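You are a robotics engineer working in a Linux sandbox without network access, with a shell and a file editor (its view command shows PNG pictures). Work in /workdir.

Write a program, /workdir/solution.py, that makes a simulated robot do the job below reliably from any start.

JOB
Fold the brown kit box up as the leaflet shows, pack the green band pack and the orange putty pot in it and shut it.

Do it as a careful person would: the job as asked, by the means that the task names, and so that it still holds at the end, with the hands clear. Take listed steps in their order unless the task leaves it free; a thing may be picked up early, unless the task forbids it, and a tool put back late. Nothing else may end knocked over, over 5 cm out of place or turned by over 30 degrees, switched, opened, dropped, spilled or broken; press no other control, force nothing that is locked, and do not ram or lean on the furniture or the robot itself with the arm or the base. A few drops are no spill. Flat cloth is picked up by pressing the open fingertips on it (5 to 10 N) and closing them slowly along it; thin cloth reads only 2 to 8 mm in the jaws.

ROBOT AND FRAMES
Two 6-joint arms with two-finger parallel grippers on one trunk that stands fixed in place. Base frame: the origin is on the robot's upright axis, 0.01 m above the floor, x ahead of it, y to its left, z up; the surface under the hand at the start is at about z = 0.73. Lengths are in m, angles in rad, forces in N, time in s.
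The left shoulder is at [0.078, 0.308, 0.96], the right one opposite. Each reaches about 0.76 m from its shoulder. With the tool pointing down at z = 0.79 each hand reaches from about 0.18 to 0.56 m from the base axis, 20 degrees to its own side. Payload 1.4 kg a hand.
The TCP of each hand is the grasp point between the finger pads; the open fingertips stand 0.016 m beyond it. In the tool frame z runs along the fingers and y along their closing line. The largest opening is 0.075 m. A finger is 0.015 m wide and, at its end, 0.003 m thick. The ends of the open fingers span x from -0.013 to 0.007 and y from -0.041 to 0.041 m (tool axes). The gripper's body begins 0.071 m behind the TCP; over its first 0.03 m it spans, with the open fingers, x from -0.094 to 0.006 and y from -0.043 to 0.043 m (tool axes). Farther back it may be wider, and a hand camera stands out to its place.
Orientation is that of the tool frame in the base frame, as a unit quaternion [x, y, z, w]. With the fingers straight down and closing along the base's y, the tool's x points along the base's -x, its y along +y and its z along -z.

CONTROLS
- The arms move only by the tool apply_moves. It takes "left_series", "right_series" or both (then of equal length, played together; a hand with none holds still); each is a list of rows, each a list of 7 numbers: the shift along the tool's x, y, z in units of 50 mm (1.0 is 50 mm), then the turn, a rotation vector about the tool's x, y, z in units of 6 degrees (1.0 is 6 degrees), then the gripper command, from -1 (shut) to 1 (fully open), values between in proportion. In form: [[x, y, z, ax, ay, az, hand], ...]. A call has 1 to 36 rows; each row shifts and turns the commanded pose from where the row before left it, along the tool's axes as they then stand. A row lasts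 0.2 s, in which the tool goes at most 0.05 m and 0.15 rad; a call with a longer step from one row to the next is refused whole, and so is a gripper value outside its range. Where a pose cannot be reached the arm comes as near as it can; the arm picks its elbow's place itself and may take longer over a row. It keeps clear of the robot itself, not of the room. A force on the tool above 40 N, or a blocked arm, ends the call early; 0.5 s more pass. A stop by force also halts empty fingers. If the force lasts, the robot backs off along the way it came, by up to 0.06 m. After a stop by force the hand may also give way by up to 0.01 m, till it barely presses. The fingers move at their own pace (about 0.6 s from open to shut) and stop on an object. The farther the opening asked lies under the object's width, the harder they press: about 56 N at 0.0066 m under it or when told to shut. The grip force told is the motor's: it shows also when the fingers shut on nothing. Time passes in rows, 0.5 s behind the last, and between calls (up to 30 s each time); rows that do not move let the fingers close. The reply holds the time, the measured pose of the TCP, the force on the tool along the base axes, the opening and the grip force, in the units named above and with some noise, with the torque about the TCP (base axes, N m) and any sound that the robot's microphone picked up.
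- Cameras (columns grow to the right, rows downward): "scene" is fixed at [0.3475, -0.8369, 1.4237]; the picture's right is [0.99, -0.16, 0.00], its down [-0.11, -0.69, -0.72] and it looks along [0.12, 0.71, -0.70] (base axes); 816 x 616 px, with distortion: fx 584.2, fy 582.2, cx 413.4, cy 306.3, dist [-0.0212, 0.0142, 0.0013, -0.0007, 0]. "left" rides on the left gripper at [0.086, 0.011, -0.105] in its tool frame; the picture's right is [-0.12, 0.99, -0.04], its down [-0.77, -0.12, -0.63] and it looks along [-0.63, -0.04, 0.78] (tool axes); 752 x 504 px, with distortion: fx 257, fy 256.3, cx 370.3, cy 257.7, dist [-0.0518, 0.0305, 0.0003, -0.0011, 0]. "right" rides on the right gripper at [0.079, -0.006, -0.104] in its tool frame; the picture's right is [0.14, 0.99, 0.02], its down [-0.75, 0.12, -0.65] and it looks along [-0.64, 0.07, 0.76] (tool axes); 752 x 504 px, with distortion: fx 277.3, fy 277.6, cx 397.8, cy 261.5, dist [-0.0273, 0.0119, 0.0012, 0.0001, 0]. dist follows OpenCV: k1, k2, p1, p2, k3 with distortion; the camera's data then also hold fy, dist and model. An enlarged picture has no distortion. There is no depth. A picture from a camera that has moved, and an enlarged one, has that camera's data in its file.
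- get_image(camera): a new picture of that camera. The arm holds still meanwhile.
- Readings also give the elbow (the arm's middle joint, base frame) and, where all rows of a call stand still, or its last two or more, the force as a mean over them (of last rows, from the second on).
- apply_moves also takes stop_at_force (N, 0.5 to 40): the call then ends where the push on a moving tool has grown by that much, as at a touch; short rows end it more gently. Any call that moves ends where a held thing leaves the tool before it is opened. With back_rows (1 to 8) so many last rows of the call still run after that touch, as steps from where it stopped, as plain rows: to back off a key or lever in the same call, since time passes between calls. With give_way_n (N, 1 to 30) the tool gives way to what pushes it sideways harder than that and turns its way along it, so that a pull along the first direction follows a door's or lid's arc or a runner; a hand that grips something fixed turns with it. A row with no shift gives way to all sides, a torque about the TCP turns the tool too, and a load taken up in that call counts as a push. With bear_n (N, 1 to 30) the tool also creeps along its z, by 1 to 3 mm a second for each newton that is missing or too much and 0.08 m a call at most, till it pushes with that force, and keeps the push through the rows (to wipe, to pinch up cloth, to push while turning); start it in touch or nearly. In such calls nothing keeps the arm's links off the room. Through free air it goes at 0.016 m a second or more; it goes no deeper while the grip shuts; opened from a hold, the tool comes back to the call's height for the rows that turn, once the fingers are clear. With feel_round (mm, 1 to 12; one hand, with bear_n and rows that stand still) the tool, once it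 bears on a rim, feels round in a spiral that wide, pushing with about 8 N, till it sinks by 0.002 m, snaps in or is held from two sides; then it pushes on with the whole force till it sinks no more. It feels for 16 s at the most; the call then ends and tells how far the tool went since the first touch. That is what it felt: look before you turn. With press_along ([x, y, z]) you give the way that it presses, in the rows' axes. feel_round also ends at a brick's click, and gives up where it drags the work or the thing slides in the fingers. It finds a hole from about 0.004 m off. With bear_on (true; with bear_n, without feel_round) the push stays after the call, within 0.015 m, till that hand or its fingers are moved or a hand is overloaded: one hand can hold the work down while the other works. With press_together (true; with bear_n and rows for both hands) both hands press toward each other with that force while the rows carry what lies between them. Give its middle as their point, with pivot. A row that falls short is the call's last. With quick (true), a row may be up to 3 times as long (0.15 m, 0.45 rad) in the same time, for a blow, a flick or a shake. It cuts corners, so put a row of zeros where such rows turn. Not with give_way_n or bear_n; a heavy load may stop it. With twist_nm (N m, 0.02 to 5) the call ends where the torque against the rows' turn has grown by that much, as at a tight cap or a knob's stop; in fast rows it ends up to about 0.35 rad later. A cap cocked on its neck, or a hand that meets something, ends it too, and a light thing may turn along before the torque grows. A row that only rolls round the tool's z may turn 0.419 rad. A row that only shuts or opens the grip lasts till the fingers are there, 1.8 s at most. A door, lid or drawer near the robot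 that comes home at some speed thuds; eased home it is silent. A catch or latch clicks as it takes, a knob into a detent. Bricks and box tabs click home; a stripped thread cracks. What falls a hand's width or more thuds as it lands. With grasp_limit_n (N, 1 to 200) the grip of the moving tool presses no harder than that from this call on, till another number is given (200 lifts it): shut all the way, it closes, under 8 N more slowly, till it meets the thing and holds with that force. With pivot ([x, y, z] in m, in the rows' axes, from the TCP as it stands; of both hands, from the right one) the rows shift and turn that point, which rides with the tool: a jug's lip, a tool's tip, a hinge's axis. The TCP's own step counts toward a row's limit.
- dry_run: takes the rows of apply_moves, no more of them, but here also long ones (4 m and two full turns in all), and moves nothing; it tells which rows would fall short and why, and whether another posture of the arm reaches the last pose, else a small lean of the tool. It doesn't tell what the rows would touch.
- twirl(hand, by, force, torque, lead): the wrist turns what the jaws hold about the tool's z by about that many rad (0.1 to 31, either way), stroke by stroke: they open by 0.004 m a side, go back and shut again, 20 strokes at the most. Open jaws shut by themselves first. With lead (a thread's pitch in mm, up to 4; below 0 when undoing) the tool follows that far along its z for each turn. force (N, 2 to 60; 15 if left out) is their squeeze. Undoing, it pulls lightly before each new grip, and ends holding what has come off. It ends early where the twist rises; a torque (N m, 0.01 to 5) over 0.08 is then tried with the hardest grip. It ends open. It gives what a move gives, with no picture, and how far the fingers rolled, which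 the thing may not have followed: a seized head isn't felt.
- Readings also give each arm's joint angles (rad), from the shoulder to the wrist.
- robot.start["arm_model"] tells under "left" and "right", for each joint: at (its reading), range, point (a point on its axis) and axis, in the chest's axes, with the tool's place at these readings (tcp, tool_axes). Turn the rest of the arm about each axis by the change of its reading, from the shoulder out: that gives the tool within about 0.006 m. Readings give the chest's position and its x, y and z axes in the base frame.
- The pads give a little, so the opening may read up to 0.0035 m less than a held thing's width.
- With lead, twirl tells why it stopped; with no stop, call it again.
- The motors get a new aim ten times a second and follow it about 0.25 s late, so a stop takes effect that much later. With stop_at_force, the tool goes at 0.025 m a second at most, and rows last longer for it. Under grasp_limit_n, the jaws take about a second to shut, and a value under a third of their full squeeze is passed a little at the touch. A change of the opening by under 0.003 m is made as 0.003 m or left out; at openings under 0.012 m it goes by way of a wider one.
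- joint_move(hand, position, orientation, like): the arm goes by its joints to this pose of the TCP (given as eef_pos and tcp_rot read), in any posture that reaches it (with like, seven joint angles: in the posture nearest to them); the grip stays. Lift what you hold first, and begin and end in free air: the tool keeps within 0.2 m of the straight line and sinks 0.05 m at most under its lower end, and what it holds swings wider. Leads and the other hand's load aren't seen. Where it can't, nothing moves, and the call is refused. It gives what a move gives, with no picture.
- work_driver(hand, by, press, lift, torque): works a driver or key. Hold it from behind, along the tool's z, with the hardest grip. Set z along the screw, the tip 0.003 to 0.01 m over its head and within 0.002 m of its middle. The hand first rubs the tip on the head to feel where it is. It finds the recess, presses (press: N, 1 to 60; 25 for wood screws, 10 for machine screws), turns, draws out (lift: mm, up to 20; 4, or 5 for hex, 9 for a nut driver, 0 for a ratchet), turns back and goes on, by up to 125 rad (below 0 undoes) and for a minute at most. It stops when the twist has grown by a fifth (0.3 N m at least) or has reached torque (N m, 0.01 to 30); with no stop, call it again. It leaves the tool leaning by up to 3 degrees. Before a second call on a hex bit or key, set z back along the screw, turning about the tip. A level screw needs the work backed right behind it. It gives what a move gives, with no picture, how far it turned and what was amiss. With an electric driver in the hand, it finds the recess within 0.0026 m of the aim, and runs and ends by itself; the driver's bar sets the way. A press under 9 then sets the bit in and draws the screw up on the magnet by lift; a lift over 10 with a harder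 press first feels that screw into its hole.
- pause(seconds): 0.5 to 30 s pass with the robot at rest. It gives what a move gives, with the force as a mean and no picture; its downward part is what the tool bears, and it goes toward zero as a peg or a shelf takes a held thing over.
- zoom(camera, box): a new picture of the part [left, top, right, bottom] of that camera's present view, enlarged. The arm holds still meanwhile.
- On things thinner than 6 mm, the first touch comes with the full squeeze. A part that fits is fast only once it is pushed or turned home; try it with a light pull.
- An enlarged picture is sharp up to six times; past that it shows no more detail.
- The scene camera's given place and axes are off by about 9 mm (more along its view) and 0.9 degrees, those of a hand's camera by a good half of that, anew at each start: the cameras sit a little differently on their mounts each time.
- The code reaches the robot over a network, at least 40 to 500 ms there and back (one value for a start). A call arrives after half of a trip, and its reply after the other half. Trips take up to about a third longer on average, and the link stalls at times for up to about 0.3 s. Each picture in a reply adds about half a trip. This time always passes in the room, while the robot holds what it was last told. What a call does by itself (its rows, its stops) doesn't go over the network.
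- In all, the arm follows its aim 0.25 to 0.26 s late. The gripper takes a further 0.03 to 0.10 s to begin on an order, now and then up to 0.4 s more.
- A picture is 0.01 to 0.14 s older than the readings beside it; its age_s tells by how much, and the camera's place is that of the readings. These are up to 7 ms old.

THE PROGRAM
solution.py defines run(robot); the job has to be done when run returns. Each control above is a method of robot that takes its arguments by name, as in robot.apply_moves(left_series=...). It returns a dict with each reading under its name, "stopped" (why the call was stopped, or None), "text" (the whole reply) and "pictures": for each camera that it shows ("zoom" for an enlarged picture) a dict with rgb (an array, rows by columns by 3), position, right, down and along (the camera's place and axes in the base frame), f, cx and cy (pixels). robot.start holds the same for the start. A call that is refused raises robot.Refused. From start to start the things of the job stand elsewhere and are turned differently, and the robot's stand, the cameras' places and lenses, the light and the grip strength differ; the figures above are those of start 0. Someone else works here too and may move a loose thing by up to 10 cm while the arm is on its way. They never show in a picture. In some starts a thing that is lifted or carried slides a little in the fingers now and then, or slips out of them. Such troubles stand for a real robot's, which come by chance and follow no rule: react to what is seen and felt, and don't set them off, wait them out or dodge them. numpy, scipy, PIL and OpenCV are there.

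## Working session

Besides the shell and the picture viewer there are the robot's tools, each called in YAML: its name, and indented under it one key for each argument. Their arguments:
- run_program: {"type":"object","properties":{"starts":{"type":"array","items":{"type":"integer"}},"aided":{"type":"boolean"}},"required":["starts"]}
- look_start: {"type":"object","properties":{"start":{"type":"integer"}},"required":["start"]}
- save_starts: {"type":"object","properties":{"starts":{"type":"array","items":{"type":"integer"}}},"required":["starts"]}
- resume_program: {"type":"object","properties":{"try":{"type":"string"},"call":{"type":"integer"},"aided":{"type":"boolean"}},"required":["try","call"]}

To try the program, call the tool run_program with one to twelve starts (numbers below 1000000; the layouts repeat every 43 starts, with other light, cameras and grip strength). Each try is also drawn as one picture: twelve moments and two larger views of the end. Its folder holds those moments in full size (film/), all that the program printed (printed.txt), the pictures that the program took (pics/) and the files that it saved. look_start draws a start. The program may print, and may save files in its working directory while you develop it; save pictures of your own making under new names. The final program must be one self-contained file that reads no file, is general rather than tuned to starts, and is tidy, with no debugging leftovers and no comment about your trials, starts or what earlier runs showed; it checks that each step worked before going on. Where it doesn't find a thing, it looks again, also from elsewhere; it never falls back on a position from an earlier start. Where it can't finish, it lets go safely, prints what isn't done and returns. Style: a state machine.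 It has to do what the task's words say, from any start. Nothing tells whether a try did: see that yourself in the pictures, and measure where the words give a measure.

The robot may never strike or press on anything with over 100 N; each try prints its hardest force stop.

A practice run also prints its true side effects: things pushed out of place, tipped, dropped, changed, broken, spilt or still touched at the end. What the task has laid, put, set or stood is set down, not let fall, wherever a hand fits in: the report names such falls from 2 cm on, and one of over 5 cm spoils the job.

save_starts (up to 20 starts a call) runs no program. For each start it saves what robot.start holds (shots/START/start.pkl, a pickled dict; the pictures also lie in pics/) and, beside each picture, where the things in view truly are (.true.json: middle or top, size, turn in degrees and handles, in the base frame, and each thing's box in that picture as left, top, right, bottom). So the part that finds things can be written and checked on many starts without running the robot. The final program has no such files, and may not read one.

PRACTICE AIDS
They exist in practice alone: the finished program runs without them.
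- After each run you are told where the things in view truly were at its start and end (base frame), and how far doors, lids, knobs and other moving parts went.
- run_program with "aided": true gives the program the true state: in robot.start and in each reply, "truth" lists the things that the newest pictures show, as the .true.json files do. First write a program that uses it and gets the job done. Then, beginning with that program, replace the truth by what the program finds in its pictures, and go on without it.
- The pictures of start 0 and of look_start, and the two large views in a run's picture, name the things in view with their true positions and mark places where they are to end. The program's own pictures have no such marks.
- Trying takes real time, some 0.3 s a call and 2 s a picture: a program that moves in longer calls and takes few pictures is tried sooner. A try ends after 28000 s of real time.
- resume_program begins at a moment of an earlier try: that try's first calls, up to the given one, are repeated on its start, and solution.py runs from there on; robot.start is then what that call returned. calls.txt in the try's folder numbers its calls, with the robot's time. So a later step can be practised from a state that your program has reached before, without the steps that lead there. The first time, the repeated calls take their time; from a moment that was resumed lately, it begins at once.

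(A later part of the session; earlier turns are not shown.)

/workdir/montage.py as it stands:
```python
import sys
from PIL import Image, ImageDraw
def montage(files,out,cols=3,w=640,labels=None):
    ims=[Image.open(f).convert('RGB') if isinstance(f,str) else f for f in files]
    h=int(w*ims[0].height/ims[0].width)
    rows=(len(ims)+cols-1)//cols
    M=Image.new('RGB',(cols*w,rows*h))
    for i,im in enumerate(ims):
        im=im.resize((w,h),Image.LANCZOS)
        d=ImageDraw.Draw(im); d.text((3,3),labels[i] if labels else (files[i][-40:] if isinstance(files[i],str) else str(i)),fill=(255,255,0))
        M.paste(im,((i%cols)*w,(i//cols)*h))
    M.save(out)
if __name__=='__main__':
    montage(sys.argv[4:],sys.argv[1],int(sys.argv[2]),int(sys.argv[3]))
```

```bash
cd /workdir && cat src/f_rig.py
```

```text
# ----------------------------------------------------------------------------
# Moving and looking
# ----------------------------------------------------------------------------

OPEN, SHUT = 0.075, 0.0
GUARD = 22
OTHER = {"left": "right", "right": "left"}


class Rig:
    """Drives the robot in true base-frame poses, and keeps the belief up to date."""

    def __init__(self, robot):
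        self.robot = robot
        self.reply = robot.start
        self.belief = Belief(robot.start)
        self.scene = View("scene", robot.start["pictures"]["scene"])
        self.command = {hand: self.read(hand) for hand in HANDS}
        self.opening = {hand: self.gap(hand) for hand in HANDS}
        self.adrift = set()
        self.clicked = False
        self.locked = ()
        self.obstacles = {}
        self.hold = None
        self.expected = {}

    def call(self, control, **arguments):
        reply = getattr(self.robot, control)(**arguments)
        if "left_eef_pos" in reply:
            self.reply = reply
            self.clicked |= bool(re.search("heard:.*click", reply["text"]))
        return reply

    def read(self, hand):
        return frame(Rotation.from_quat(self.reply[hand + "_tcp_rot"]).as_matrix(),
                     self.reply[hand + "_eef_pos"])

    def gap(self, hand):
        return self.reply[hand + "_finger_gap"]

    def pose(self, hand):
        return self.belief.true_pose(hand, self.read(hand))

    def aim(self, hand):
        return self.belief.true_pose(hand, self.command[hand])

    def lag(self, hand):
        """How far the fingertips are from where they are told to be."""
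        return apply(self.read(hand), TIP) - apply(self.command[hand], TIP)

    def rows(self, goals, step):
        """Cuts goals into rows: the goal's number, and for each hand its read pose and opening."""
        now, rows = {hand: (self.command[hand], self.opening[hand]) for hand in goals[0]}, []
        for number, goal in enumerate(goals):
            ends, count = dict(now), 1
            for hand, end in goal.items():
                pose, opening = now[hand]
                if np.isscalar(end):
                    now[hand] = ends[hand] = pose, end
                    continue
                end, wanted = end if isinstance(end, tuple) else (end, opening)
                ends[hand] = within_reach(hand, self.belief.read_pose(hand, end)), wanted
                way = inverse(pose) @ ends[hand][0]
                turn = np.linalg.norm(rotvec(way[:3, :3])) / min(0.145, 12 * step)
                count = max(count, int(max(np.linalg.norm(way[:3, 3]) / step, turn,
                                           abs(wanted - opening) / step)) + 1)
            for share in np.arange(1, count + 1) / count:
                rows.append((number, {hand: (blend(pose, ends[hand][0], share), opening + (ends[hand][1] - opening) * share)
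                                      for hand, (pose, opening) in now.items()}))
            now = ends
        return rows

    def move_together(self, goals, step=0.045, **options):
        """Takes the hands through goals; each gives a hand a pose, an opening, or both."""
        rows = self.rows(goals, step)
        for first in range(0, len(rows), 36):
            series = {hand + "_series": [] for hand in goals[0]}
            for _, row in rows[first:first + 36]:
                for hand, (pose, opening) in row.items():
                    way = inverse(self.command[hand]) @ pose
                    series[hand + "_series"].append([float(v) for v in (
                        *(way[:3, 3] / 0.05), *(np.degrees(rotvec(way[:3, :3])) / 6),
                        np.clip(2 * opening / OPEN - 1, -1, 1))])
                    self.command[hand], self.opening[hand] = pose, opening
            reply = self.call("apply_moves", **series, **options)
            if reply["stopped"] or "out of reach" in reply["text"]:
                for hand in HANDS if reply["stopped"] else goals[0]:
                    self.command[hand] = self.read(hand)
                    self.adrift.add(hand)
                released = re.search(r"row (\d+).*left the tool", reply["text"])
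                if not released:
                    raise Trouble("a move was cut short")
                number, row = rows[:first + int(released[1])][-1]
                self.opening.update({hand: opening for hand, (_, opening) in row.items()})
                self.move_together(goals[number:], step, **options)
                return

    def move(self, hand, path, step=0.045, **options):
        self.move_together([{hand: goal} for goal in path], step, **options)

    @property
    def table(self):
        return self.belief.box[2, 3] - HALF_CARD

    def space(self, hand, touching=(), alone=False, box=None):
        """The space for an arm: beside the other one as it stands, or alone."""
        other = OTHER[hand]
        pieces = [(block(*PLATFORM), 10 * MM),
                  *((piece, (-1, 0) if name[0] in touching else 0) for name, piece in self.obstacles.items())]
        if not alone:
            pieces += zip(arm_parts(other, self.pose(other), self.gap(other)), 2 * PADDING)
        offsets = solve_joints(hand, self.read(hand))[0] - solve_joints(hand, self.pose(hand))[0]
        return Space(hand, offsets, self.belief.box if box is None else box, self.belief.angles, pieces, touching)

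    def travel(self, hand, goal, gap):
        if np.linalg.norm((self.aim(hand) - goal) * (0.1, 0.1, 0.1, 1)) > 0.08:
            self.belief.loosen_arm(hand)
        route = self.space(hand).route(self.aim(hand), goal, gap)
        self.opening[hand] = gap
        self.move(hand, route, grasp_limit_n=200)
        self.anchor(hand)

    def anchor(self, hand):
        """A stop leaves the commanded pose only roughly known; a move by the joints, in free air, sets it anew."""
        if hand in self.adrift:
            pose = self.command[hand]
            with contextlib.suppress(self.robot.Refused):
                if not self.call("joint_move", hand=hand, position=pose[:3, 3].tolist(),
                                 orientation=Rotation.from_matrix(pose[:3, :3]).as_quat().tolist(),
                                 like=list(self.reply[hand + "_joint angles"]))["stopped"]:
                    self.adrift.remove(hand)

    def park(self, hand):
        goal = forward(hand, PARKED[hand])
        if np.abs(self.aim(hand) - goal).max() > 0.02:
            self.travel(hand, goal, self.opening[hand])

    def settle(self, hand, pose, step=0.015):
        """Goes to a pose in free air and makes up for the arm's lag; gives the amount made up."""
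        self.move(hand, [pose], step, stop_at_force=GUARD)
        trim = -0.7 * np.clip(self.lag(hand), -4 * MM, 4 * MM)
        self.move(hand, [shifted(pose, trim)], step)
        return trim

    def bearing(self, hand):
        return self.reply[hand + "_ft_force"][2]

    def land(self, hand, pose):
        """Lowers the fingertips at this pose till they touch; gives the command that just takes them there."""
        trim = self.settle(hand, shifted(pose, 6 * MM * Z)) * [1, 1, 0]
        free = np.clip(self.lag(hand)[2], 2 * MM, 5 * MM)
        for depth in np.arange(1, 19, 1.7) * MM:
            self.move(hand, [shifted(pose, trim - depth * Z)], 0.004)
            lag = self.lag(hand)[2]
            if self.bearing(hand) > (6 if lag > 3 * MM else 8) or lag > free + 6 * MM:
                self.where(hand)
                return shifted(pose, trim + (apply(self.pose(hand), TIP) - apply(pose, TIP)) * Z)
        raise Trouble("the fingertips met nothing")

    def felt_height(self, hand, tip, height):
        """Takes in that this point of the tool touches at this height in the box's frame."""
        point = apply(self.pose(hand), tip)
        slopes = np.r_[Z, np.cross(point, Z)] @ self.belief.tool_slopes(hand, self.read(hand))
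        slopes[self.belief.part["box"]] -= np.r_[Z, np.cross(point - self.belief.box[:3, 3], Z)]
        miss = height - apply(inverse(self.belief.box), point)[2] - 0.07 * MM * self.bearing(hand)
        log('felt', round(miss * 1000, 1))
        if abs(miss) > 7 * MM:
            raise Trouble("the fingertips came down on something else")
        self.belief.measure(slopes, miss, 0.4 * MM)

    def picture(self, name):
        """A hand camera's picture, or the scene camera's enlarged round the box; arms masked."""
        if name == "scene":
            frames = panel_frames(self.belief.angles)
            corners = np.vstack([apply(frames[n], panel.outline) for n, panel in PANELS.items()])
            camera = self.belief.camera(self.scene)[0]
            pixels = self.scene.pixels(apply(inverse(camera) @ self.belief.box, corners))
            low = np.clip(pixels.min(0) - 35, 0, self.scene.size - 60)
            high = np.clip(pixels.max(0) + 35, 60, self.scene.size)
            reply = self.call("zoom", camera=name, box=[int(v) for v in (*low, *high)])
            view = View(name, reply["pictures"]["zoom"])
        else:
            view = View(name, self.call("get_image", camera=name)["pictures"][name])
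        self.mask_robot(view)
        return view

    def mask_robot(self, view):
        parts = [block(*PLATFORM)]
        for hand in HANDS:
            links, own = self.belief.links(hand, self.read(hand)), hand_parts(self.gap(hand))
            parts += [apply(self.pose(hand), p) for p in (own[:-2] if hand == view.name else own)]
            parts += [apply(links[index], p) for index, p in LINK_PARTS]
        to_camera = inverse(self.belief.camera(view)[0])
        view.hide([apply(to_camera, part) for part in parts])

    def overview(self):
        view = View("scene", self.call("get_image", camera="scene")["pictures"]["scene"])
        self.mask_robot(view)
        return view

    def look(self, *names):
        """Brings the belief up to date, with the folds that the last stroke is expected to have left."""
        self.take_in([self.picture(name) for name in names], self.expected)

    def take_in(self, views, folds, upset=False):
        """Fits the box to these views; where it is not as believed, searches the table and the creases' angles."""
        angles = self.belief.angles
        raised = [name for name in HINGES if name not in self.locked and max(angles[name], angles.get(PANELS[name].parent, 0)) > 5]
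        for name in raised if folds else ():
            self.belief.expect(name, angles[name], max(self.belief.doubt(name), 2.5))
        best = search_folds(self.belief, views, folds)
        if best.share < 0.6:
            moved = copy.deepcopy(self.belief)
            locate_box(moved, [*views, self.overview()], np.arange(-48, 49, 4), folds)
            best = max(best, search_folds(moved, views, folds), key=lambda fit: fit.score)
        if best.share < 0.6 or upset:
            best = search_knocks(best, views, raised)
        report(self.belief, views, folds, best.share, best.belief)
        if best.share < 0.45:
            raise Unseen("the box does not look as expected")
        self.belief.mean, self.belief.cov, self.expected = best.belief.mean, best.belief.cov, {}
```

```bash
cd /workdir && W=220 ./B 089:8 698 752; echo; W=220 ./B 089:1 672 762
```

```text
#700 fit lr 0.81 -6 2 0 0 back=42/42 lid=20/20 CK CK
#703 item orang 0.94 [518 -120 753] 0 [524 -128 764] -69.0 0
#703 item green 1.0 [513 -7 753] 86 [521 -15 761] 84.0 0
#706 item green 0.36 [514 -14 753] 85 [521 -15 761] 84.0 0
#708 item green 0.75 [515 -12 753] 85 [521 -15 761] 84.0 0
#708 item orang 0.81 [519 -124 753] 0 [524 -128 764] -69.0 0
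#708 Take right orang e21 s0 t-59 l4 r0 a-1 g75
#708 Put right 34,-8 y-1 l9 r-0 [32.1 58.2 9.9]
#710 item orang 0.78 [525 -127 753] 0 [524 -128 764] -69.0 0 CK718
#718 roomiest 11.6 2 Put right -36,-4 y-1 l-1 r-0 [28 66.1 11.6]
#720 in hand 0.56 [0 1.3 -2.1] [-0.2 1.3 0]
#725 item orang 1.0 [315 -104 746] 0 [320 -107 758] -29.0 0
#729 item green 1.0 [514 -7 753] 86 [521 -15 761] 84.0 0
#729 Take right green e0 s0 t0 l23 r-0 a-5 g68
#729 Put right 31,0 y-69 l22 r0 [19.4 24.9 7.5]
#733 item green 0.5 [517 -11 753] 84 [521 -15 761] 84.0 0
#733 TROUBLE the green band pack is no longer where it was
#742 item green 1.0 [518 -10 753] 86
#745 item green 1.0 [514 -8 752] 86 [521 -15 761] 84.0 0
#745 Take right green e0 s0 t1 l25 r1 a-2 g68
#745 Put right 32,-0 y-68 l25 r0 [17.5 25.5 8.2]
#749 item green 0.47 [516 -12 753] 85 [521 -15 761] 84.0 0
#749 TROUBLE the green band pack is no longer where it was

#674 fit lr 0.77 -3 0 3 0 back=42/40 lid=16/18 CK CK
#677 item orang 0.97 [573 -88 759] 0 [577 -98 767] 116.0 0
#677 item green 1.0 [557 39 759] 136 [562 32 764] 136.0 0
#680 item green 1.0 [559 27 759] 135 [562 32 764] 136.0 0
#680 item orang 0.97 [578 -100 759] 0 [577 -98 767] 116.0 0
#680 Take right orang e21 s0 t-23 l22 r1 a-1 g75
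#680 Put right 39,-0 y6 l22 r0 [21.5 74 14.5]
#682 item orang 1.0 [578 -100 759] 0 [577 -98 767] 116.0 0 CK690
#690 roomiest 14.0 1 Put right 39,-3 y-3 l22 r0 [22 67.8 14.5]
#692 in hand 0.53 [-0.1 0.9 -0] [-0.3 -1.1 -0]
#697 item orang 1.0 [420 -40 752] 0 [418 -41 761] 118.0 0
#701 item green 1.0 [557 38 759] 136 [562 32 764] 136.0 0
#701 Take left green e180 s0 t11 l22 r4 a0 g74
#701 Put left -34,7 y-95 l22 r-1 [35.5 14.4 6.5]
#703 item green 1.0 [557 38 758] 137 [562 32 764] 136.0 0 CK713
#713 roomiest 5.8 4 Put left -33,6 y-95 l22 r-1 [36 14.9 6]
#714 released
#717 TROUBLE the green band pack has slipped out of the jaws
#726 item green 0.72 [427 -3 752] 161
#730 item green 0.61 [410 -14 752] 146 [409 -14 781] 144.0 32
#730 Take left green e180 s35 t-1 l6 r-0 a-1 g69
#730 Put left -34,7 y-92 l6 r-0 [39.1 14 6]
#730 Nudge right v-5 t-29 l26
#734 item green 0.44 [416 -9 752] 141 [409 -14 781] 144.0 32
#734 TROUBLE the green band pack is no longer where it was
#742 item green 0.86 [419 -7 752] 156
#746 item green 0.61 [410 -14 752] 147 [409 -14 781] 144.0 32
#746 Take right green e180 s35 t0 l7 r1 a-2 g68
#746 Put right -35,-8 y91 l6 r1 [38.2 13.2 6.5]
#746 Nudge right v-2 t-32 l26
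#750 item green 0.42 [418 -8 752] 152 [409 -14 781] 144.0 32
#750 TROUBLE the green band pack is no longer where it was
#758 item green 0.72 [418 -3 752] 161
#762 item green 0.61 [410 -15 752] 146 [409 -14 781] 144.0 32 CK
#762 roomiest 17.6 1 Grip right near at-0 f1 p-0 g0
```

```bash
cd /workdir && ls runs/089_start8/ | head -8; ls runs/089_start8/pics | tail -50 | head -20; grep -n "" runs/089_start8/calls.txt | sed -n 728,736p | cut -c1-200; grep -n "" runs/089_start1/calls.txt | sed -n 703,720p | cut -c1-400
```

```text
calls.txt
ck021.pkl
ck049.pkl
ck066.pkl
ck102.pkl
ck143.pkl
ck164.pkl
ck203.pkl
842_left.json
842_left.png
846_right.json
846_right.png
851_left.json
851_left.png
855_right.json
855_right.png
858_left.json
858_left.png
863_right.json
863_right.png
868_left.json
868_left.png
873_right.json
873_right.png
877_left.json
877_left.png
882_right.json
882_right.png
728:728 1775.2 s apply_moves
729:729 1775.7 s get_image
730:730 1784.6 s apply_moves
731:731 1793.5 s apply_moves
732:732 1796.1 s apply_moves
733:733 1796.5 s get_image
734:734 1799.0 s apply_moves
735:735 1806.3 s apply_moves
736:736 1814.8 s apply_moves
703:703 1616.2 s get_image
704:704 1619.2 s apply_moves
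705:705 1620.3 s apply_moves
706:706 1621.6 s apply_moves
707:707 1622.7 s apply_moves
708:708 1623.8 s apply_moves
709:709 1624.9 s apply_moves
710:710 1625.9 s apply_moves
711:711 1627.0 s apply_moves
712:712 1630.3 s apply_moves
713:713 1632.0 s apply_moves
714:714 1636.9 s apply_moves
715:715 1639.8 s apply_moves
716:716 1640.9 s joint_move
717:717 1641.4 s get_image
718:718 1643.7 s apply_moves
719:719 1651.6 s apply_moves
720:720 1659.8 s apply_moves
```

```bash
cd /workdir && W=260 ./B 089:1 703 718 -v; echo;  W=260 ./B 089:17 785 800 -v
```

```text
#703 item green 1.0 [557 38 758] 137 [562 32 764] 136.0 0
#711 t1627.0 left tip [176 68.8 8.7] lag [-3.6 -1 5.2] F [0.3 -0.3 6.6] gap 74.5 0.0 tilt [-19.4 10.1]
#712 t1630.3 left tip [178.6 67.3 12.6] lag [-1.1 -2.6 1.4] F [-1.4 0.9 -0.2] gap 49.4 9.0 tilt [-20.1 9.9] CK713
#713 roomiest 5.8 4 Put left -33,6 y-95 l22 r-1 [36 14.9 6]
#714 released
#717 TROUBLE the green band pack has slipped out of the jaws

#785 item green 0.53 [575 48 755] 82 [578 37 762] -101.0 0
#785 item orang 0.83 [553 -45 755] 0 [548 -53 765] 44.0 0
#785 planned Take right orang e27 s0 t-10 l21 r1 a-5 g75
#785 planned Put right 39,-3 y-0 l21 r-0 [21.6 68.1 14.8]
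#788 item orang 0.94 [557 -48 755] 0 [548 -53 765] 44.0 0
#793 t1416.0 right tip [166.5 -70.2 11.5] lag [-1.1 1.7 4.5] F [-3.6 -1.5 7.1] gap 74.9 0.0 tilt [-18.9 -6.8]
#794 t1418.5 right tip [169.8 -69.5 15.2] lag [2.3 2.4 1.2] F [-5.3 -2 1.3] gap 54.6 15.2 tilt [-19.5 -7.1] CK795
#795 roomiest 14.4 1 Put right 39,-4 y-1 l21 r0 [21.9 67 14.6]
#796 released
#799 TROUBLE the orange putty pot has slipped out of the jaws
```

```bash
cd /workdir && rm -f tmp/m.png; ls runs/089_start8/pics | grep -E "^(733|706|710)"; ls runs/089_start10/pics | grep -E "^949"; python3 montage.py tmp/m.png 2 752 runs/089_start8/pics/733_right.png runs/089_start10/pics/949_*.png runs/089_start1/pics/717_left.png runs/089_start1/pics/726_*.png
```

```text
Traceback (most recent call last):
  File "/workdir/montage.py", line 14, in <module>
    montage(sys.argv[4:],sys.argv[1],int(sys.argv[2]),int(sys.argv[3]))
    ~~~~~~~^^^^^^^^^^^^^^^^^^^^^^^^^^^^^^^^^^^^^^^^^^^^^^^^^^^^^^^^^^^^
  File "/workdir/montage.py", line 4, in montage
    ims=[Image.open(f).convert('RGB') if isinstance(f,str) else f for f in files]
         ~~~~~~~~~~^^^
FileNotFoundError: [Errno 2] No such file or directory: 'runs/089_start8/pics/733_right.png'
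```

View /workdir/tmp/m.png

```text
The path /workdir/tmp/m.png does not exist. Please provide a valid path.
```

```bash
cd /workdir && ls runs/089_start8/pics | tr '\n' ' ' | sed 's/[0-9a-z_]*\.json//g'; echo; ls runs/089_start8/ | tr '\n' ' '; grep -n "def report_item" -A22 exp/*.py harness* 2>/dev/null | head -60; cat mk
```

```text
 000_left.png  000_right.png  000_scene.png  001_scene.png  002_left.png  003_right.png  008_right.png  010_right.png  013_right.png  019_left.png  022_left.png  024_left.png  028_scene.png  032_left.png  044_right.png  064_right.png  067_right.png  085_right.png  090_left.png  101_right.png  126_right.png  127_scene.png  135_right.png  140_right.png  141_zoom.png  146_left.png  158_right.png  174_right.png  177_right.png  197_right.png  203_right.png  208_right.png  209_zoom.png  213_left.png  224_right.png  239_left.png  240_right.png  243_right.png  259_left.png  260_right.png  266_right.png  275_left.png  289_left.png  290_right.png  292_left.png  306_left.png  307_right.png  312_left.png  316_right.png  319_right.png  327_left.png  346_left.png  351_right.png  355_right.png  356_zoom.png  358_right.png  366_left.png  379_left.png  385_right.png  389_right.png  390_zoom.png  392_right.png  401_left.png  407_left.png  419_left.png  422_left.png  425_right.png  426_scene.png  435_left.png  442_left.png  443_scene.png  444_left.png  452_left.png  454_left.png  457_left.png  458_right.png  463_right.png  467_right.png  468_zoom.png  473_left.png  480_right.png  498_right.png  500_right.png  519_right.png  521_right.png  538_right.png  540_right.png  556_right.png  560_left.png  565_left.png  566_zoom.png  568_left.png  577_right.png  592_right.png  597_left.png  601_left.png  602_zoom.png  604_left.png  614_right.png  628_right.png  633_left.png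  637_left.png  638_zoom.png  641_left.png  650_right.png  667_right.png  669_right.png  685_right.png  687_right.png  699_right.png  704_left.png  708_left.png  709_zoom.png  711_left.png  720_right.png  736_right.png  740_left.png  746_right.png  747_scene.png  752_right.png  755_right.png  758_left.png  759_right.png  762_left.png  765_right.png  767_right.png  769_right.png  779_right.png  785_right.png  789_left.png  793_right.png  798_left.png  802_right.png  806_left.png  810_right.png  816_left.png  820_right.png  824_left.png  828_right.png  834_left.png  838_right.png  842_left.png  846_right.png  851_left.png  855_right.png  858_left.png  863_right.png  868_left.png  873_right.png  877_left.png  882_right.png  887_left.png  891_right.png  894_left.png  898_right.png  902_right.png  903_zoom.png  905_right.png  911_left.png  915_right.png  918_left.png  922_right.png  927_left.png  933_right.png  937_left.png  941_right.png 
calls.txt ck021.pkl ck049.pkl ck066.pkl ck102.pkl ck143.pkl ck164.pkl ck203.pkl ck221.pkl ck249.pkl ck265.pkl ck273.pkl ck301.pkl ck332.pkl ck409.pkl ck447.pkl ck467.pkl ck486.pkl ck503.pkl ck538.pkl ck573.pkl ck610.pkl ck628.pkl ck642.pkl ck678.pkl ck700.pkl ck718.pkl film film.png fit010.pkl fit018.pkl fit024.pkl fit033.pkl fit049.pkl fit051.pkl fit066.pkl fit070.pkl fit079.pkl fit102.pkl fit108.pkl fit113.pkl fit117.pkl fit128.pkl fit143.pkl fit145.pkl fit164.pkl fit169.pkl fit174.pkl fit178.pkl fit188.pkl fit203.pkl fit205.pkl fit221.pkl fit226.pkl fit235.pkl fit249.pkl fit251.pkl fit265.pkl fit273.pkl fit275.pkl fit283.pkl fit301.pkl fit305.pkl fit310.pkl fit312.pkl fit320.pkl fit332.pkl fit337.pkl fit342.pkl fit344.pkl fit353.pkl fit377.pkl fit394.pkl fit409.pkl fit413.pkl fit418.pkl fit423.pkl fit430.pkl fit447.pkl fit449.pkl fit467.pkl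 fit469.pkl fit486.pkl fit488.pkl fit503.pkl fit507.pkl fit512.pkl fit514.pkl fit523.pkl fit538.pkl fit542.pkl fit547.pkl fit549.pkl fit559.pkl fit573.pkl fit577.pkl fit582.pkl fit585.pkl fit594.pkl fit610.pkl fit612.pkl fit628.pkl fit630.pkl fit642.pkl fit646.pkl fit651.pkl fit653.pkl fit662.pkl fit678.pkl fit682.pkl fit688.pkl fit700.pkl fit720.pkl fit742.pkl fit759.pkl fit776.pkl fit792.pkl fit809.pkl fit826.pkl fit833.pkl fit838.pkl fit849.pkl fit866.pkl log.txt pics printed.txt solution.py exp/harness.py:48:def report_item(item,pose,share):
exp/harness.py-49-    t=_T.get(item.name)
exp/harness.py-50-    if pose is not None: log('item',item.name[:5],round(share,2),(pose[:3,3]*1000).round(),round(bearing_of(pose[:3,0])),*([np.array(t['centre'])*1000,t['yaw'],t.get('tilt')] if t else []))
exp/harness.py-51-def checkpoint(g,state):
exp/harness.py-52-    g.state=state and state.__name__;g.__dict__.pop('survey',0);save(g,g.state)
exp/harness.py-53-    if g.state==globals().get('UNTIL',0): raise SystemExit
exp/harness.py-54-class _P(pickle.Pickler):
exp/harness.py-55-    def persistent_id(s,o):
exp/harness.py-56-        if o is _ROBOT[0]: return ('robot',)
exp/harness.py-57-        if isinstance(o,View): return ('view',_vget(o))
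exp/harness.py-58-        if isinstance(o,type) and globals().get(o.__name__) is o and o.__module__==__name__: return ('cls',o.__name__)
exp/harness.py-59-class _U(pickle.Unpickler):
exp/harness.py-60-    def persistent_load(s,p): return _ROBOT[0] if p[0]=='robot' else _vset(p[1]) if p[0]=='view' else globals()[p[1]]
exp/harness.py-61-_ROBOT=[None]
exp/harness.py-62-def save(obj,tag=''):
exp/harness.py-63-    with open(f'ck{_N[0]:03d}.pkl','wb') as f: _P(f).dump((obj,_N[0]))
exp/harness.py-64-    log('CK',tag,f't{obj.reply["time_s"]:.0f}')
exp/harness.py-65-def restore(robot,path):
exp/harness.py-66-    _ROBOT[0]=robot;obj,_N[0]=_U(open('/workdir/runs/'+path,'rb')).load();return obj
exp/harness.py-67-def run(robot):
exp/harness.py-68-    _ROBOT[0]=robot
exp/harness.py-69-    try: main(robot)
exp/harness.py-70-    except SystemExit: pass
#!/bin/bash
cd /workdir; cat src/[a-z]_*.py exp/harness.py $1 > solution.py; echo "CK='$2'" >> solution.py; python3 -m py_compile solution.py
```

```bash
cd /workdir && rm -f tmp/m.png; a=$(ls runs/089_start10/pics/*.png | sort -t/ -k4 -n | tail -1); echo $a; python3 montage.py tmp/m.png 2 752 runs/089_start8/pics/941_right.png $a; cat exp/harness.py | head -47; cat dev.py
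```

```text
runs/089_start10/pics/1195_right.png


import pickle, os, time, traceback, copy, base64
np.set_printoptions(precision=1,suppress=True,linewidth=200)
VERB=1;SHOW=None
_log=open('log.txt','w');_N=[0];_T={}
def log(*a): print(f'#{_N[0]}',*a,file=_log,flush=True)
_NAMES={'right side':'near','left side':'far','back wall':'back','front wall':'front','wall top':'rim','inner wall':'inner','lid':'lid','lid flap':'flap','right lid wing':'near wing','left lid wing':'far wing','right back ear':'near back ear','left back ear':'far back ear','right front ear':'near front ear','left front ear':'far front ear','brown kit box':'B'}
def _short(n): return ''.join(w[0] for w in n.split()) if ' ' in n else n
_S={}
def _new(n,v):
    if abs(_S.get(n,0)-v)>2: _S[n]=v;return True
def _truth(r):
    T={}
    for t in r.get('truth') or []:
        n=t['name'].replace('brown kit box ','');T[_NAMES.get(n,n)]=t
    return T
_call=Rig.call
def call(self,control,**a):
    r=_call(self,control,**a);_N[0]+=1
    if control in('get_image','zoom'): _T.update(_truth(r))
    elif control!='dry_run':
        ex=[l for l in r['text'].split('\n') if not l.startswith(('stops so','left_','right_','time_s','chest','left joints','right joints'))]
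        if ex or r['stopped']: log('TEXT',r['stopped'],ex)
    return r
Rig.call=call
def where(self,*hands):
    Bi=inverse(self.belief.box)
    for h in hands: log(f't{self.reply["time_s"]}',h,'tip',apply(Bi@self.pose(h),TIP)*1000,'lag',Bi[:3,:3]@self.lag(h)*1000,'F',Bi[:3,:3]@self.reply[h+'_ft_force'],'gap',round(self.gap(h)*1000,1),self.reply[h+'_gripper_force'],'tilt',np.degrees((Bi@self.pose(h))[:2,2]*-1))
Rig.where=where
def _vget(self):
    d={k:v for k,v in self.__dict__.items() if k not in('smooth','debug','rgb','hidden','contrast')}
    d['jpg']=cv2.imencode('.jpg',self.rgb,[cv2.IMWRITE_JPEG_QUALITY,96,cv2.IMWRITE_JPEG_SAMPLING_FACTOR,cv2.IMWRITE_JPEG_SAMPLING_FACTOR_444])[1];d['hid']=cv2.imencode('.png',self.hidden)[1];return d
def _vset(d):
    v=View.__new__(View);d=dict(d);v.rgb=cv2.imdecode(d.pop('jpg'),1);v.hidden=cv2.imdecode(d.pop('hid'),0);v.__dict__.update(d);v.smooth=cv2.GaussianBlur(v.rgb.astype(np.float32),(0,0),0.8)+8;return v
def report(belief,views,folds,share,found):
    pickle.dump(dict(belief=copy.deepcopy(belief.__dict__),views=[_vget(v) for v in views],truth=dict(_T),folds=folds),open(f'fit{_N[0]:03d}.pkl','wb'))
    A=found.angles
    s=' '.join(f"{_short(n)}={A[n]:.0f}"+(f"~{found.doubt(n):.0f}" if found.doubt(n)>3 else '')+(f"/{_T[n]['now']:.0f}" if n in _T else '') for n in HINGES if n in folds or n in _T and abs(A[n]-_T[n]['now'])>4)
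    b=_T.get('B')
    log('fit',''.join(v.name[0] for v in views),f'{share:.2f}',(found.box[:2,3]*1000).round(0),f'{found.yaw:.0f}',*(['d',((found.box[:3,3]-b['centre'])*1000).round(0),round((found.yaw-b['yaw'])%360-180),f"tilt{b['tilt']}" if b['tilt'] else ''] if b else []),s,*_moved())
    _T.clear()
def _moved():
    t=_T.get('blue shorts')
    if t:
        c=np.array(t['centre'][:2])*1000;_S.setdefault('sh0',c)
        if np.abs(c-_S.setdefault('sh',c)).max()>4: _S['sh']=c;yield f"SHORTS {c-_S['sh0']}"
import glob,pickle,sys,json,time,os
for f in sorted(glob.glob('/workdir/src/[a-z]_*.py')): exec(compile(open(f).read(),f,'exec'))
np.set_printoptions(precision=2,suppress=True,linewidth=200)
def dbg(view,scale=1):
    im=view.rgb[...,::-1].copy();sk,miss,top,met=view.debug
    for p,f,m in zip(sk.pixels,sk.free,met):
        cv2.circle(im,tuple(int(round(x*16)) for x in p),20,((0,255,0) if f else (255,255,0)) if m else ((0,0,255) if f else (255,0,255)),-1,cv2.LINE_AA,4)
    return im
def tile(ims,cols=3,w=600,out='/workdir/tmp/m.png'):
    h=max(int(i.shape[0]*w/i.shape[1]) for i in ims);rows=(len(ims)+cols-1)//cols;M=np.zeros((rows*h,cols*w,3),'u1')
    for k,i in enumerate(ims):
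        i=cv2.resize(i,(w,int(i.shape[0]*w/i.shape[1])),interpolation=cv2.INTER_AREA);M[k//cols*h:k//cols*h+i.shape[0],k%cols*w:k%cols*w+w]=i
    cv2.imwrite(out,M)
def vset(d):
    v=View.__new__(View);d=dict(d);v.rgb=cv2.imdecode(d.pop('jpg'),1);v.hidden=cv2.imdecode(d.pop('hid'),0);v.__dict__.update(d);v.smooth=cv2.GaussianBlur(v.rgb.astype(np.float32),(0,0),0.8)+8;return v
def loadfit(f):
    d=pickle.load(open(f,'rb'));b=Belief.__new__(Belief);b.__dict__.update(d['belief']);return b,[vset(v) for v in d['views']],d
class _U(pickle.Unpickler):
    def persistent_load(s,p): return None if p[0]=='robot' else vset(p[1]) if p[0]=='view' else globals()[p[1]]
def loadck(f): return _U(open(f,'rb')).load()[0]
log=print
_h=open('/workdir/exp/harness.py').read();exec(_h[_h.index('def upgrade'):_h.index('_restore=')])
_lf=loadfit
def loadfit(f):
    b,v,d=_lf(f);return upgrade(b),v,d
```

View /workdir/tmp/m.png

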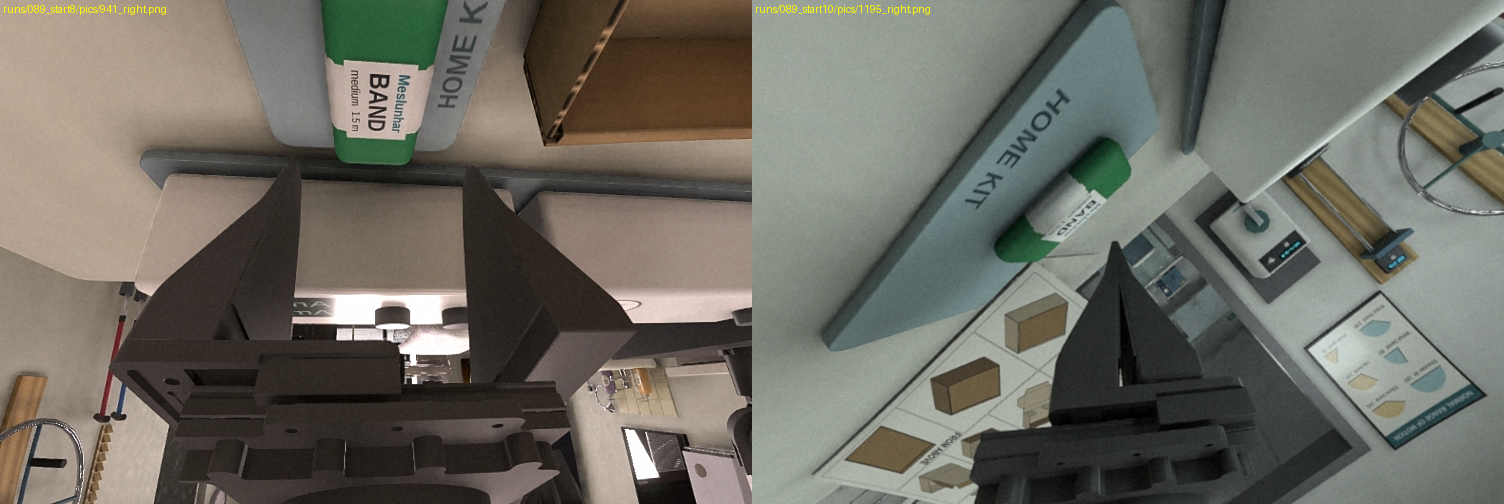

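```bash
cd /workdir && W=220 ./B 089:10 912 995; echo; W=200 ./B 089:15 0 55 ; echo; W=200 ./B 089:18 0 110
```

```text
#914 fit lr 0.71 -15 -3 3 -2 rim=81/87 inner=99/92 back=39/39 lid=17/17 CK CK
#917 item orang 0.94 [655 -117 757] 0 [675 -120 765] -61.0 0
#917 item green 0.97 [665 -5 756] 94 [686 -3 762] -87.0 0
#920 item green 1.0 [690 -15 757] 93 [686 -3 762] -87.0 0
#920 item orang 1.0 [683 -132 757] 0 [675 -120 765] -61.0 0
#920 Take right orang e15 s0 t0 l41 r1 a-2 g75
#920 Put right 40,-1 y13 l28 r1 [19.5 72.6 15.5]
#922 item orang 1.0 [689 -130 757] 0 [675 -120 765] -61.0 0 CK927
#927 roomiest 7.8 7 Put right 36,-8 y-20 l27 r0 [27.3 57.9 12.4]
#929 in hand 0.44 [-5.3 -0.2 -0] [-0.3 -2.4 0]
#929 fit r 0.64 -17 -4 2 -2 rim=81/87 inner=99/92
#934 item orang 1.0 [405 -91 749] 0 [422 -83 758] -92.0 0
#938 item green 0.97 [666 -2 755] 95 [686 -3 762] -87.0 0
#938 roomiest 17.6 1 Grip right far at-0 f-1 p-0 g0
#942 fit r 0.69 -15 -5 3 -2 rim=81/87 inner=99/92
#947 fit rs 0.83 -24 -2 3 0 rim=81/87 inner=99/92
#947 Take right green e0 s130 t-1 l29 r-3 a-6 g69
#947 Put right -42,6 y-101 l28 r-1 [11.2 13.5 2.1]
#947 Nudge right v-16 t-54 l55
#949 item green 0.47 [701 -27 757] 96 [686 -3 762] -87.0 0
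#949 TROUBLE the green band pack is no longer where it was
#958 fit lr 0.80 -21 -3 3 0 rim=81/87 inner=99/92
#958 item green 0.56 [690 -7 757] 58
#961 item green 1.0 [664 -4 756] 96 [686 -3 762] -87.0 0
#961 roomiest 19.7 1 Grip right far at-0 f-1 p0 g0
#964 fit r 0.76 -20 -4 3 -1 rim=81/87 inner=99/92
#969 fit rs 0.82 -21 -3 3 -1 rim=81/87 inner=98/92
#969 Take right green e0 s130 t-0 l30 r-3 a-3 g68
#969 Put right -41,7 y-102 l29 r-0 [11.1 12.3 1.9]
#969 Nudge right v-15 t-50 l55
#971 item green 0.47 [707 -29 757] 98 [686 -3 762] -87.0 0
#971 TROUBLE the green band pack is no longer where it was
#980 fit lr 0.78 -19 -4 3 -1 rim=81/87 inner=98/92
#980 item green 0.56 [707 -21 757] 27
#983 item green 0.89 [662 -2 756] 96 [686 -3 762] -87.0 0
#983 roomiest 18.8 1 Grip right near at0 f1 p-1 g0
#986 fit r 0.68 -20 -3 3 -1 rim=81/87 inner=98/92
#991 fit rs 0.78 -22 -2 3 0 rim=81/87 inner=98/92
#991 Take right green e0 s130 t-3 l29 r-2 a-1 g69
#991 Put right -41,7 y-102 l30 r0 [11.6 11.8 1.8]
#991 Nudge right v-9 t-48 l55
#993 item green 0.44 [704 -21 757] 97 [686 -3 762] -87.0 0
#993 TROUBLE the green band pack is no longer where it was

#19 item green 1.0 [652 58 746] 103 [640 66 755] 105.0 0
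#19 item orang 1.0 [661 -78 746] 0 [646 -69 758] 53.0 0
#19 covered 0 CK
#19 Prise right near at27 f-1 p-0 g58
#31 TROUBLE the fingertips came down on something else
#38 item green 1.0 [648 57 749] 103
#38 item orang 1.0 [657 -79 749] 0
#38 Prise right near at17 f-1 p-5 g42
#52 TROUBLE the fingertips came down on something else

#21 item green 1.0 [589 40 769] 99 [558 99 766] -78.0 0
#21 item orang 1.0 [580 -77 759] 0 [540 -30 769] 172.0 0
#21 covered 0 CK
#21 Prise right far at31 f1 p17 g54
#36 fit r 0.30 50 11 10 2 
#36 TROUBLE the box does not look as expected
#48 item green 1.0 [564 102 764] 101
#48 item orang 1.0 [550 -25 764] 0
#48 Prise right far at37 f1 p17 g40
#62 fit r 0.22 30 34 7 11 
#62 TROUBLE the box does not look as expected
#74 item green 0.47 [564 110 764] 102
#74 item orang 1.0 [554 -18 764] 0
#74 Prise right far at50 f1 p16 g61
#105 TROUBLE the fingertips met nothing
```

```bash
cd /workdir && head -42 runs/089_start15/log.txt | cut -c1-200; echo; head -24 runs/089_start18/log.txt | cut -c1-200; echo; head -12 runs/089_start10/log.txt | cut -c1-200
```

```text
#4 roomiest 59.7 7 Peer
#6 roomiest 26.4 3 Peer
#8 roomiest 49.4 5 Peer
#10 fit r 0.93 [435. -84.] 19 d [2. 1. 5.] -1  
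#10 fit r 0.93 [435. -85.] 18 
#10 fit r 0.86 [435. -85.] 20 
#11 roomiest 28.9 3 Peer
#13 roomiest 13.4 5 Peer
#15 roomiest 14.6 2 Peer
#17 fit l 0.95 [438. -91.] 19 d [ 5. -6.  3.] -1  
#17 fit l 0.93 [436. -89.] 20 
#17 fit l 0.92 [442. -89.] 18 
#19 item green 1.0 [652.  58. 746.] 103 [640.  66. 755.] 105.0 0
#19 item orang 1.0 [661. -78. 746.] 0 [646. -69. 758.] 53.0 0
#19 covered 0
#19 CK sides t57
#19 stand [443. -87.  19.] 11.8 0
#19 planned Prise right near at27 f-1 p-0 g58 Hold left [49. 27.] lean [ 1. 23.] x [-0.7  0.7]
#21 fit l 0.94 [441. -88.] 19 d [ 8. -3.  3.] -1  
#31 t88.8 left tip [53.6 22.  -4.3] lag [-1.5  0.2  5. ] F [ 0.8 -0.4  6.4] gap 0.0 41.3 tilt [ 0.8 23. ]
#31 felt 7.1
#31 TROUBLE the fingertips came down on something else
#33 roomiest 16.9 4 Peer
#36 roomiest 39.5 4 Peer
#38 fit lr 0.96 [441. -89.] 19 d [ 7. -5.  3.] 0  
#38 item green 1.0 [648.  57. 749.] 103
#38 item orang 1.0 [657. -79. 749.] 0
#38 stand [441. -89.  19.] 12.0 0
#38 planned Prise right near at17 f-1 p-5 g42 Hold left [43. 18.] lean [-0. 23.] x [-0.6  0.7]
#42 fit l 0.94 [441. -91.] 19 d [ 7. -7.  3.] 0  
#52 t162.3 left tip [46.1 13.2 -4.8] lag [-2.1  0.4  4.4] F [-4.2  5.4  6.8] gap 0.0 43.1 tilt [-0.2 23.3]
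#52 felt 7.7
#52 TROUBLE the fingertips came down on something else
#54 roomiest 46.7 5 Peer
#57 roomiest 56.5 4 Peer
#59 fit lr 0.96 [442. -88.] 19 d [ 7. -5.  3.] 0  
#59 item green 0.5 [649.  59. 750.] 99
#59 item orang 0.97 [658. -80. 749.] 0
#59 stand [442. -88.  19.] 11.0 0
#59 planned Prise right near at27 f-1 p-10 g44 Hold left [65. 27.] lean [ 4. 23.] x [-1. -0.]
#62 fit l 0.91 [441. -90.] 19 d [ 6. -7.  4.] 0  
#72 t234.7 left tip [59.1 25.9 -6.7] lag [-1.9 -0.1  4.1] F [1.7 1.3 6.2] gap 0.0 38.3 tilt [ 4.4 22.8]

#4 roomiest 65.8 7 Peer
#6 roomiest 51.5 3 Peer
#8 roomiest 48.3 5 Peer
#10 fit r 0.93 [ 345. -115.] -3 d [ -3. -38.  19.] 2  
#10 fit r 0.76 [ 356. -105.] -2 
#11 fit r 0.77 [355. -69.] -2 d [ 7.  8. 18.] 3  
#12 roomiest 56.0 3 Peer
#15 roomiest 23.8 6 Peer
#17 roomiest 37.6 2 Peer
#19 fit l 0.89 [353. -71.] -1 d [ 5.  6. 14.] 4  
#19 fit l 0.87 [353. -71.] -2 
#19 fit l 0.91 [355. -68.] -3 
#21 item green 1.0 [589.  40. 769.] 99 [558.  99. 766.] -78.0 0
#21 item orang 1.0 [580. -77. 759.] 0 [540. -30. 769.] 172.0 0
#21 covered 0
#21 CK sides t44
#21 stand [355. -69.  -5.] 10.8 0
#21 planned Prise right far at31 f1 p17 g54 Hold left [-36. -31.] lean [-1. 12.] x [0.8 0.6]
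#25 fit l 0.86 [354. -69.] -5 d [ 6.  8. 11.] 0  
#32 t74.9 left tip [-40.  -33.6  -0.6] lag [0.  1.9 5. ] F [-3.8  5.7  8.2] gap 0.0 34.2 tilt [-1.1 11.9]
#32 felt 2.2
#33 t76.7 left tip [-45.3 -28.   -3.7] lag [ 33.9 -24.   19.5] F [ 1.  -1.1 24.6] gap 0.0 33.9 tilt [ 0.1 10.8]
#36 fit r 0.30 [398. -66.] -3 d [50. 11. 10.] 2  
#36 TROUBLE the box does not look as expected

#4 roomiest 62.0 7 Peer
#6 roomiest 36.3 3 Peer
#8 roomiest 51.8 5 Peer
#10 fit r 0.92 [ 425. -186.] -9 d [ -6.   8. -20.] -4  
#10 fit r 0.93 [ 415. -193.] -7 
#10 fit r 0.82 [ 411. -194.] -4 
#11 roomiest 14.2 4 Peer
#14 roomiest 11.5 9 Peer
#16 roomiest 12.4 4 Peer
#18 fit l 0.92 [ 415. -195.] -5 d [-16.  -1.  -5.] 0  
#18 fit l 0.84 [ 415. -196.] -5 
#18 fit l 0.90 [ 416. -196.] -6 
```

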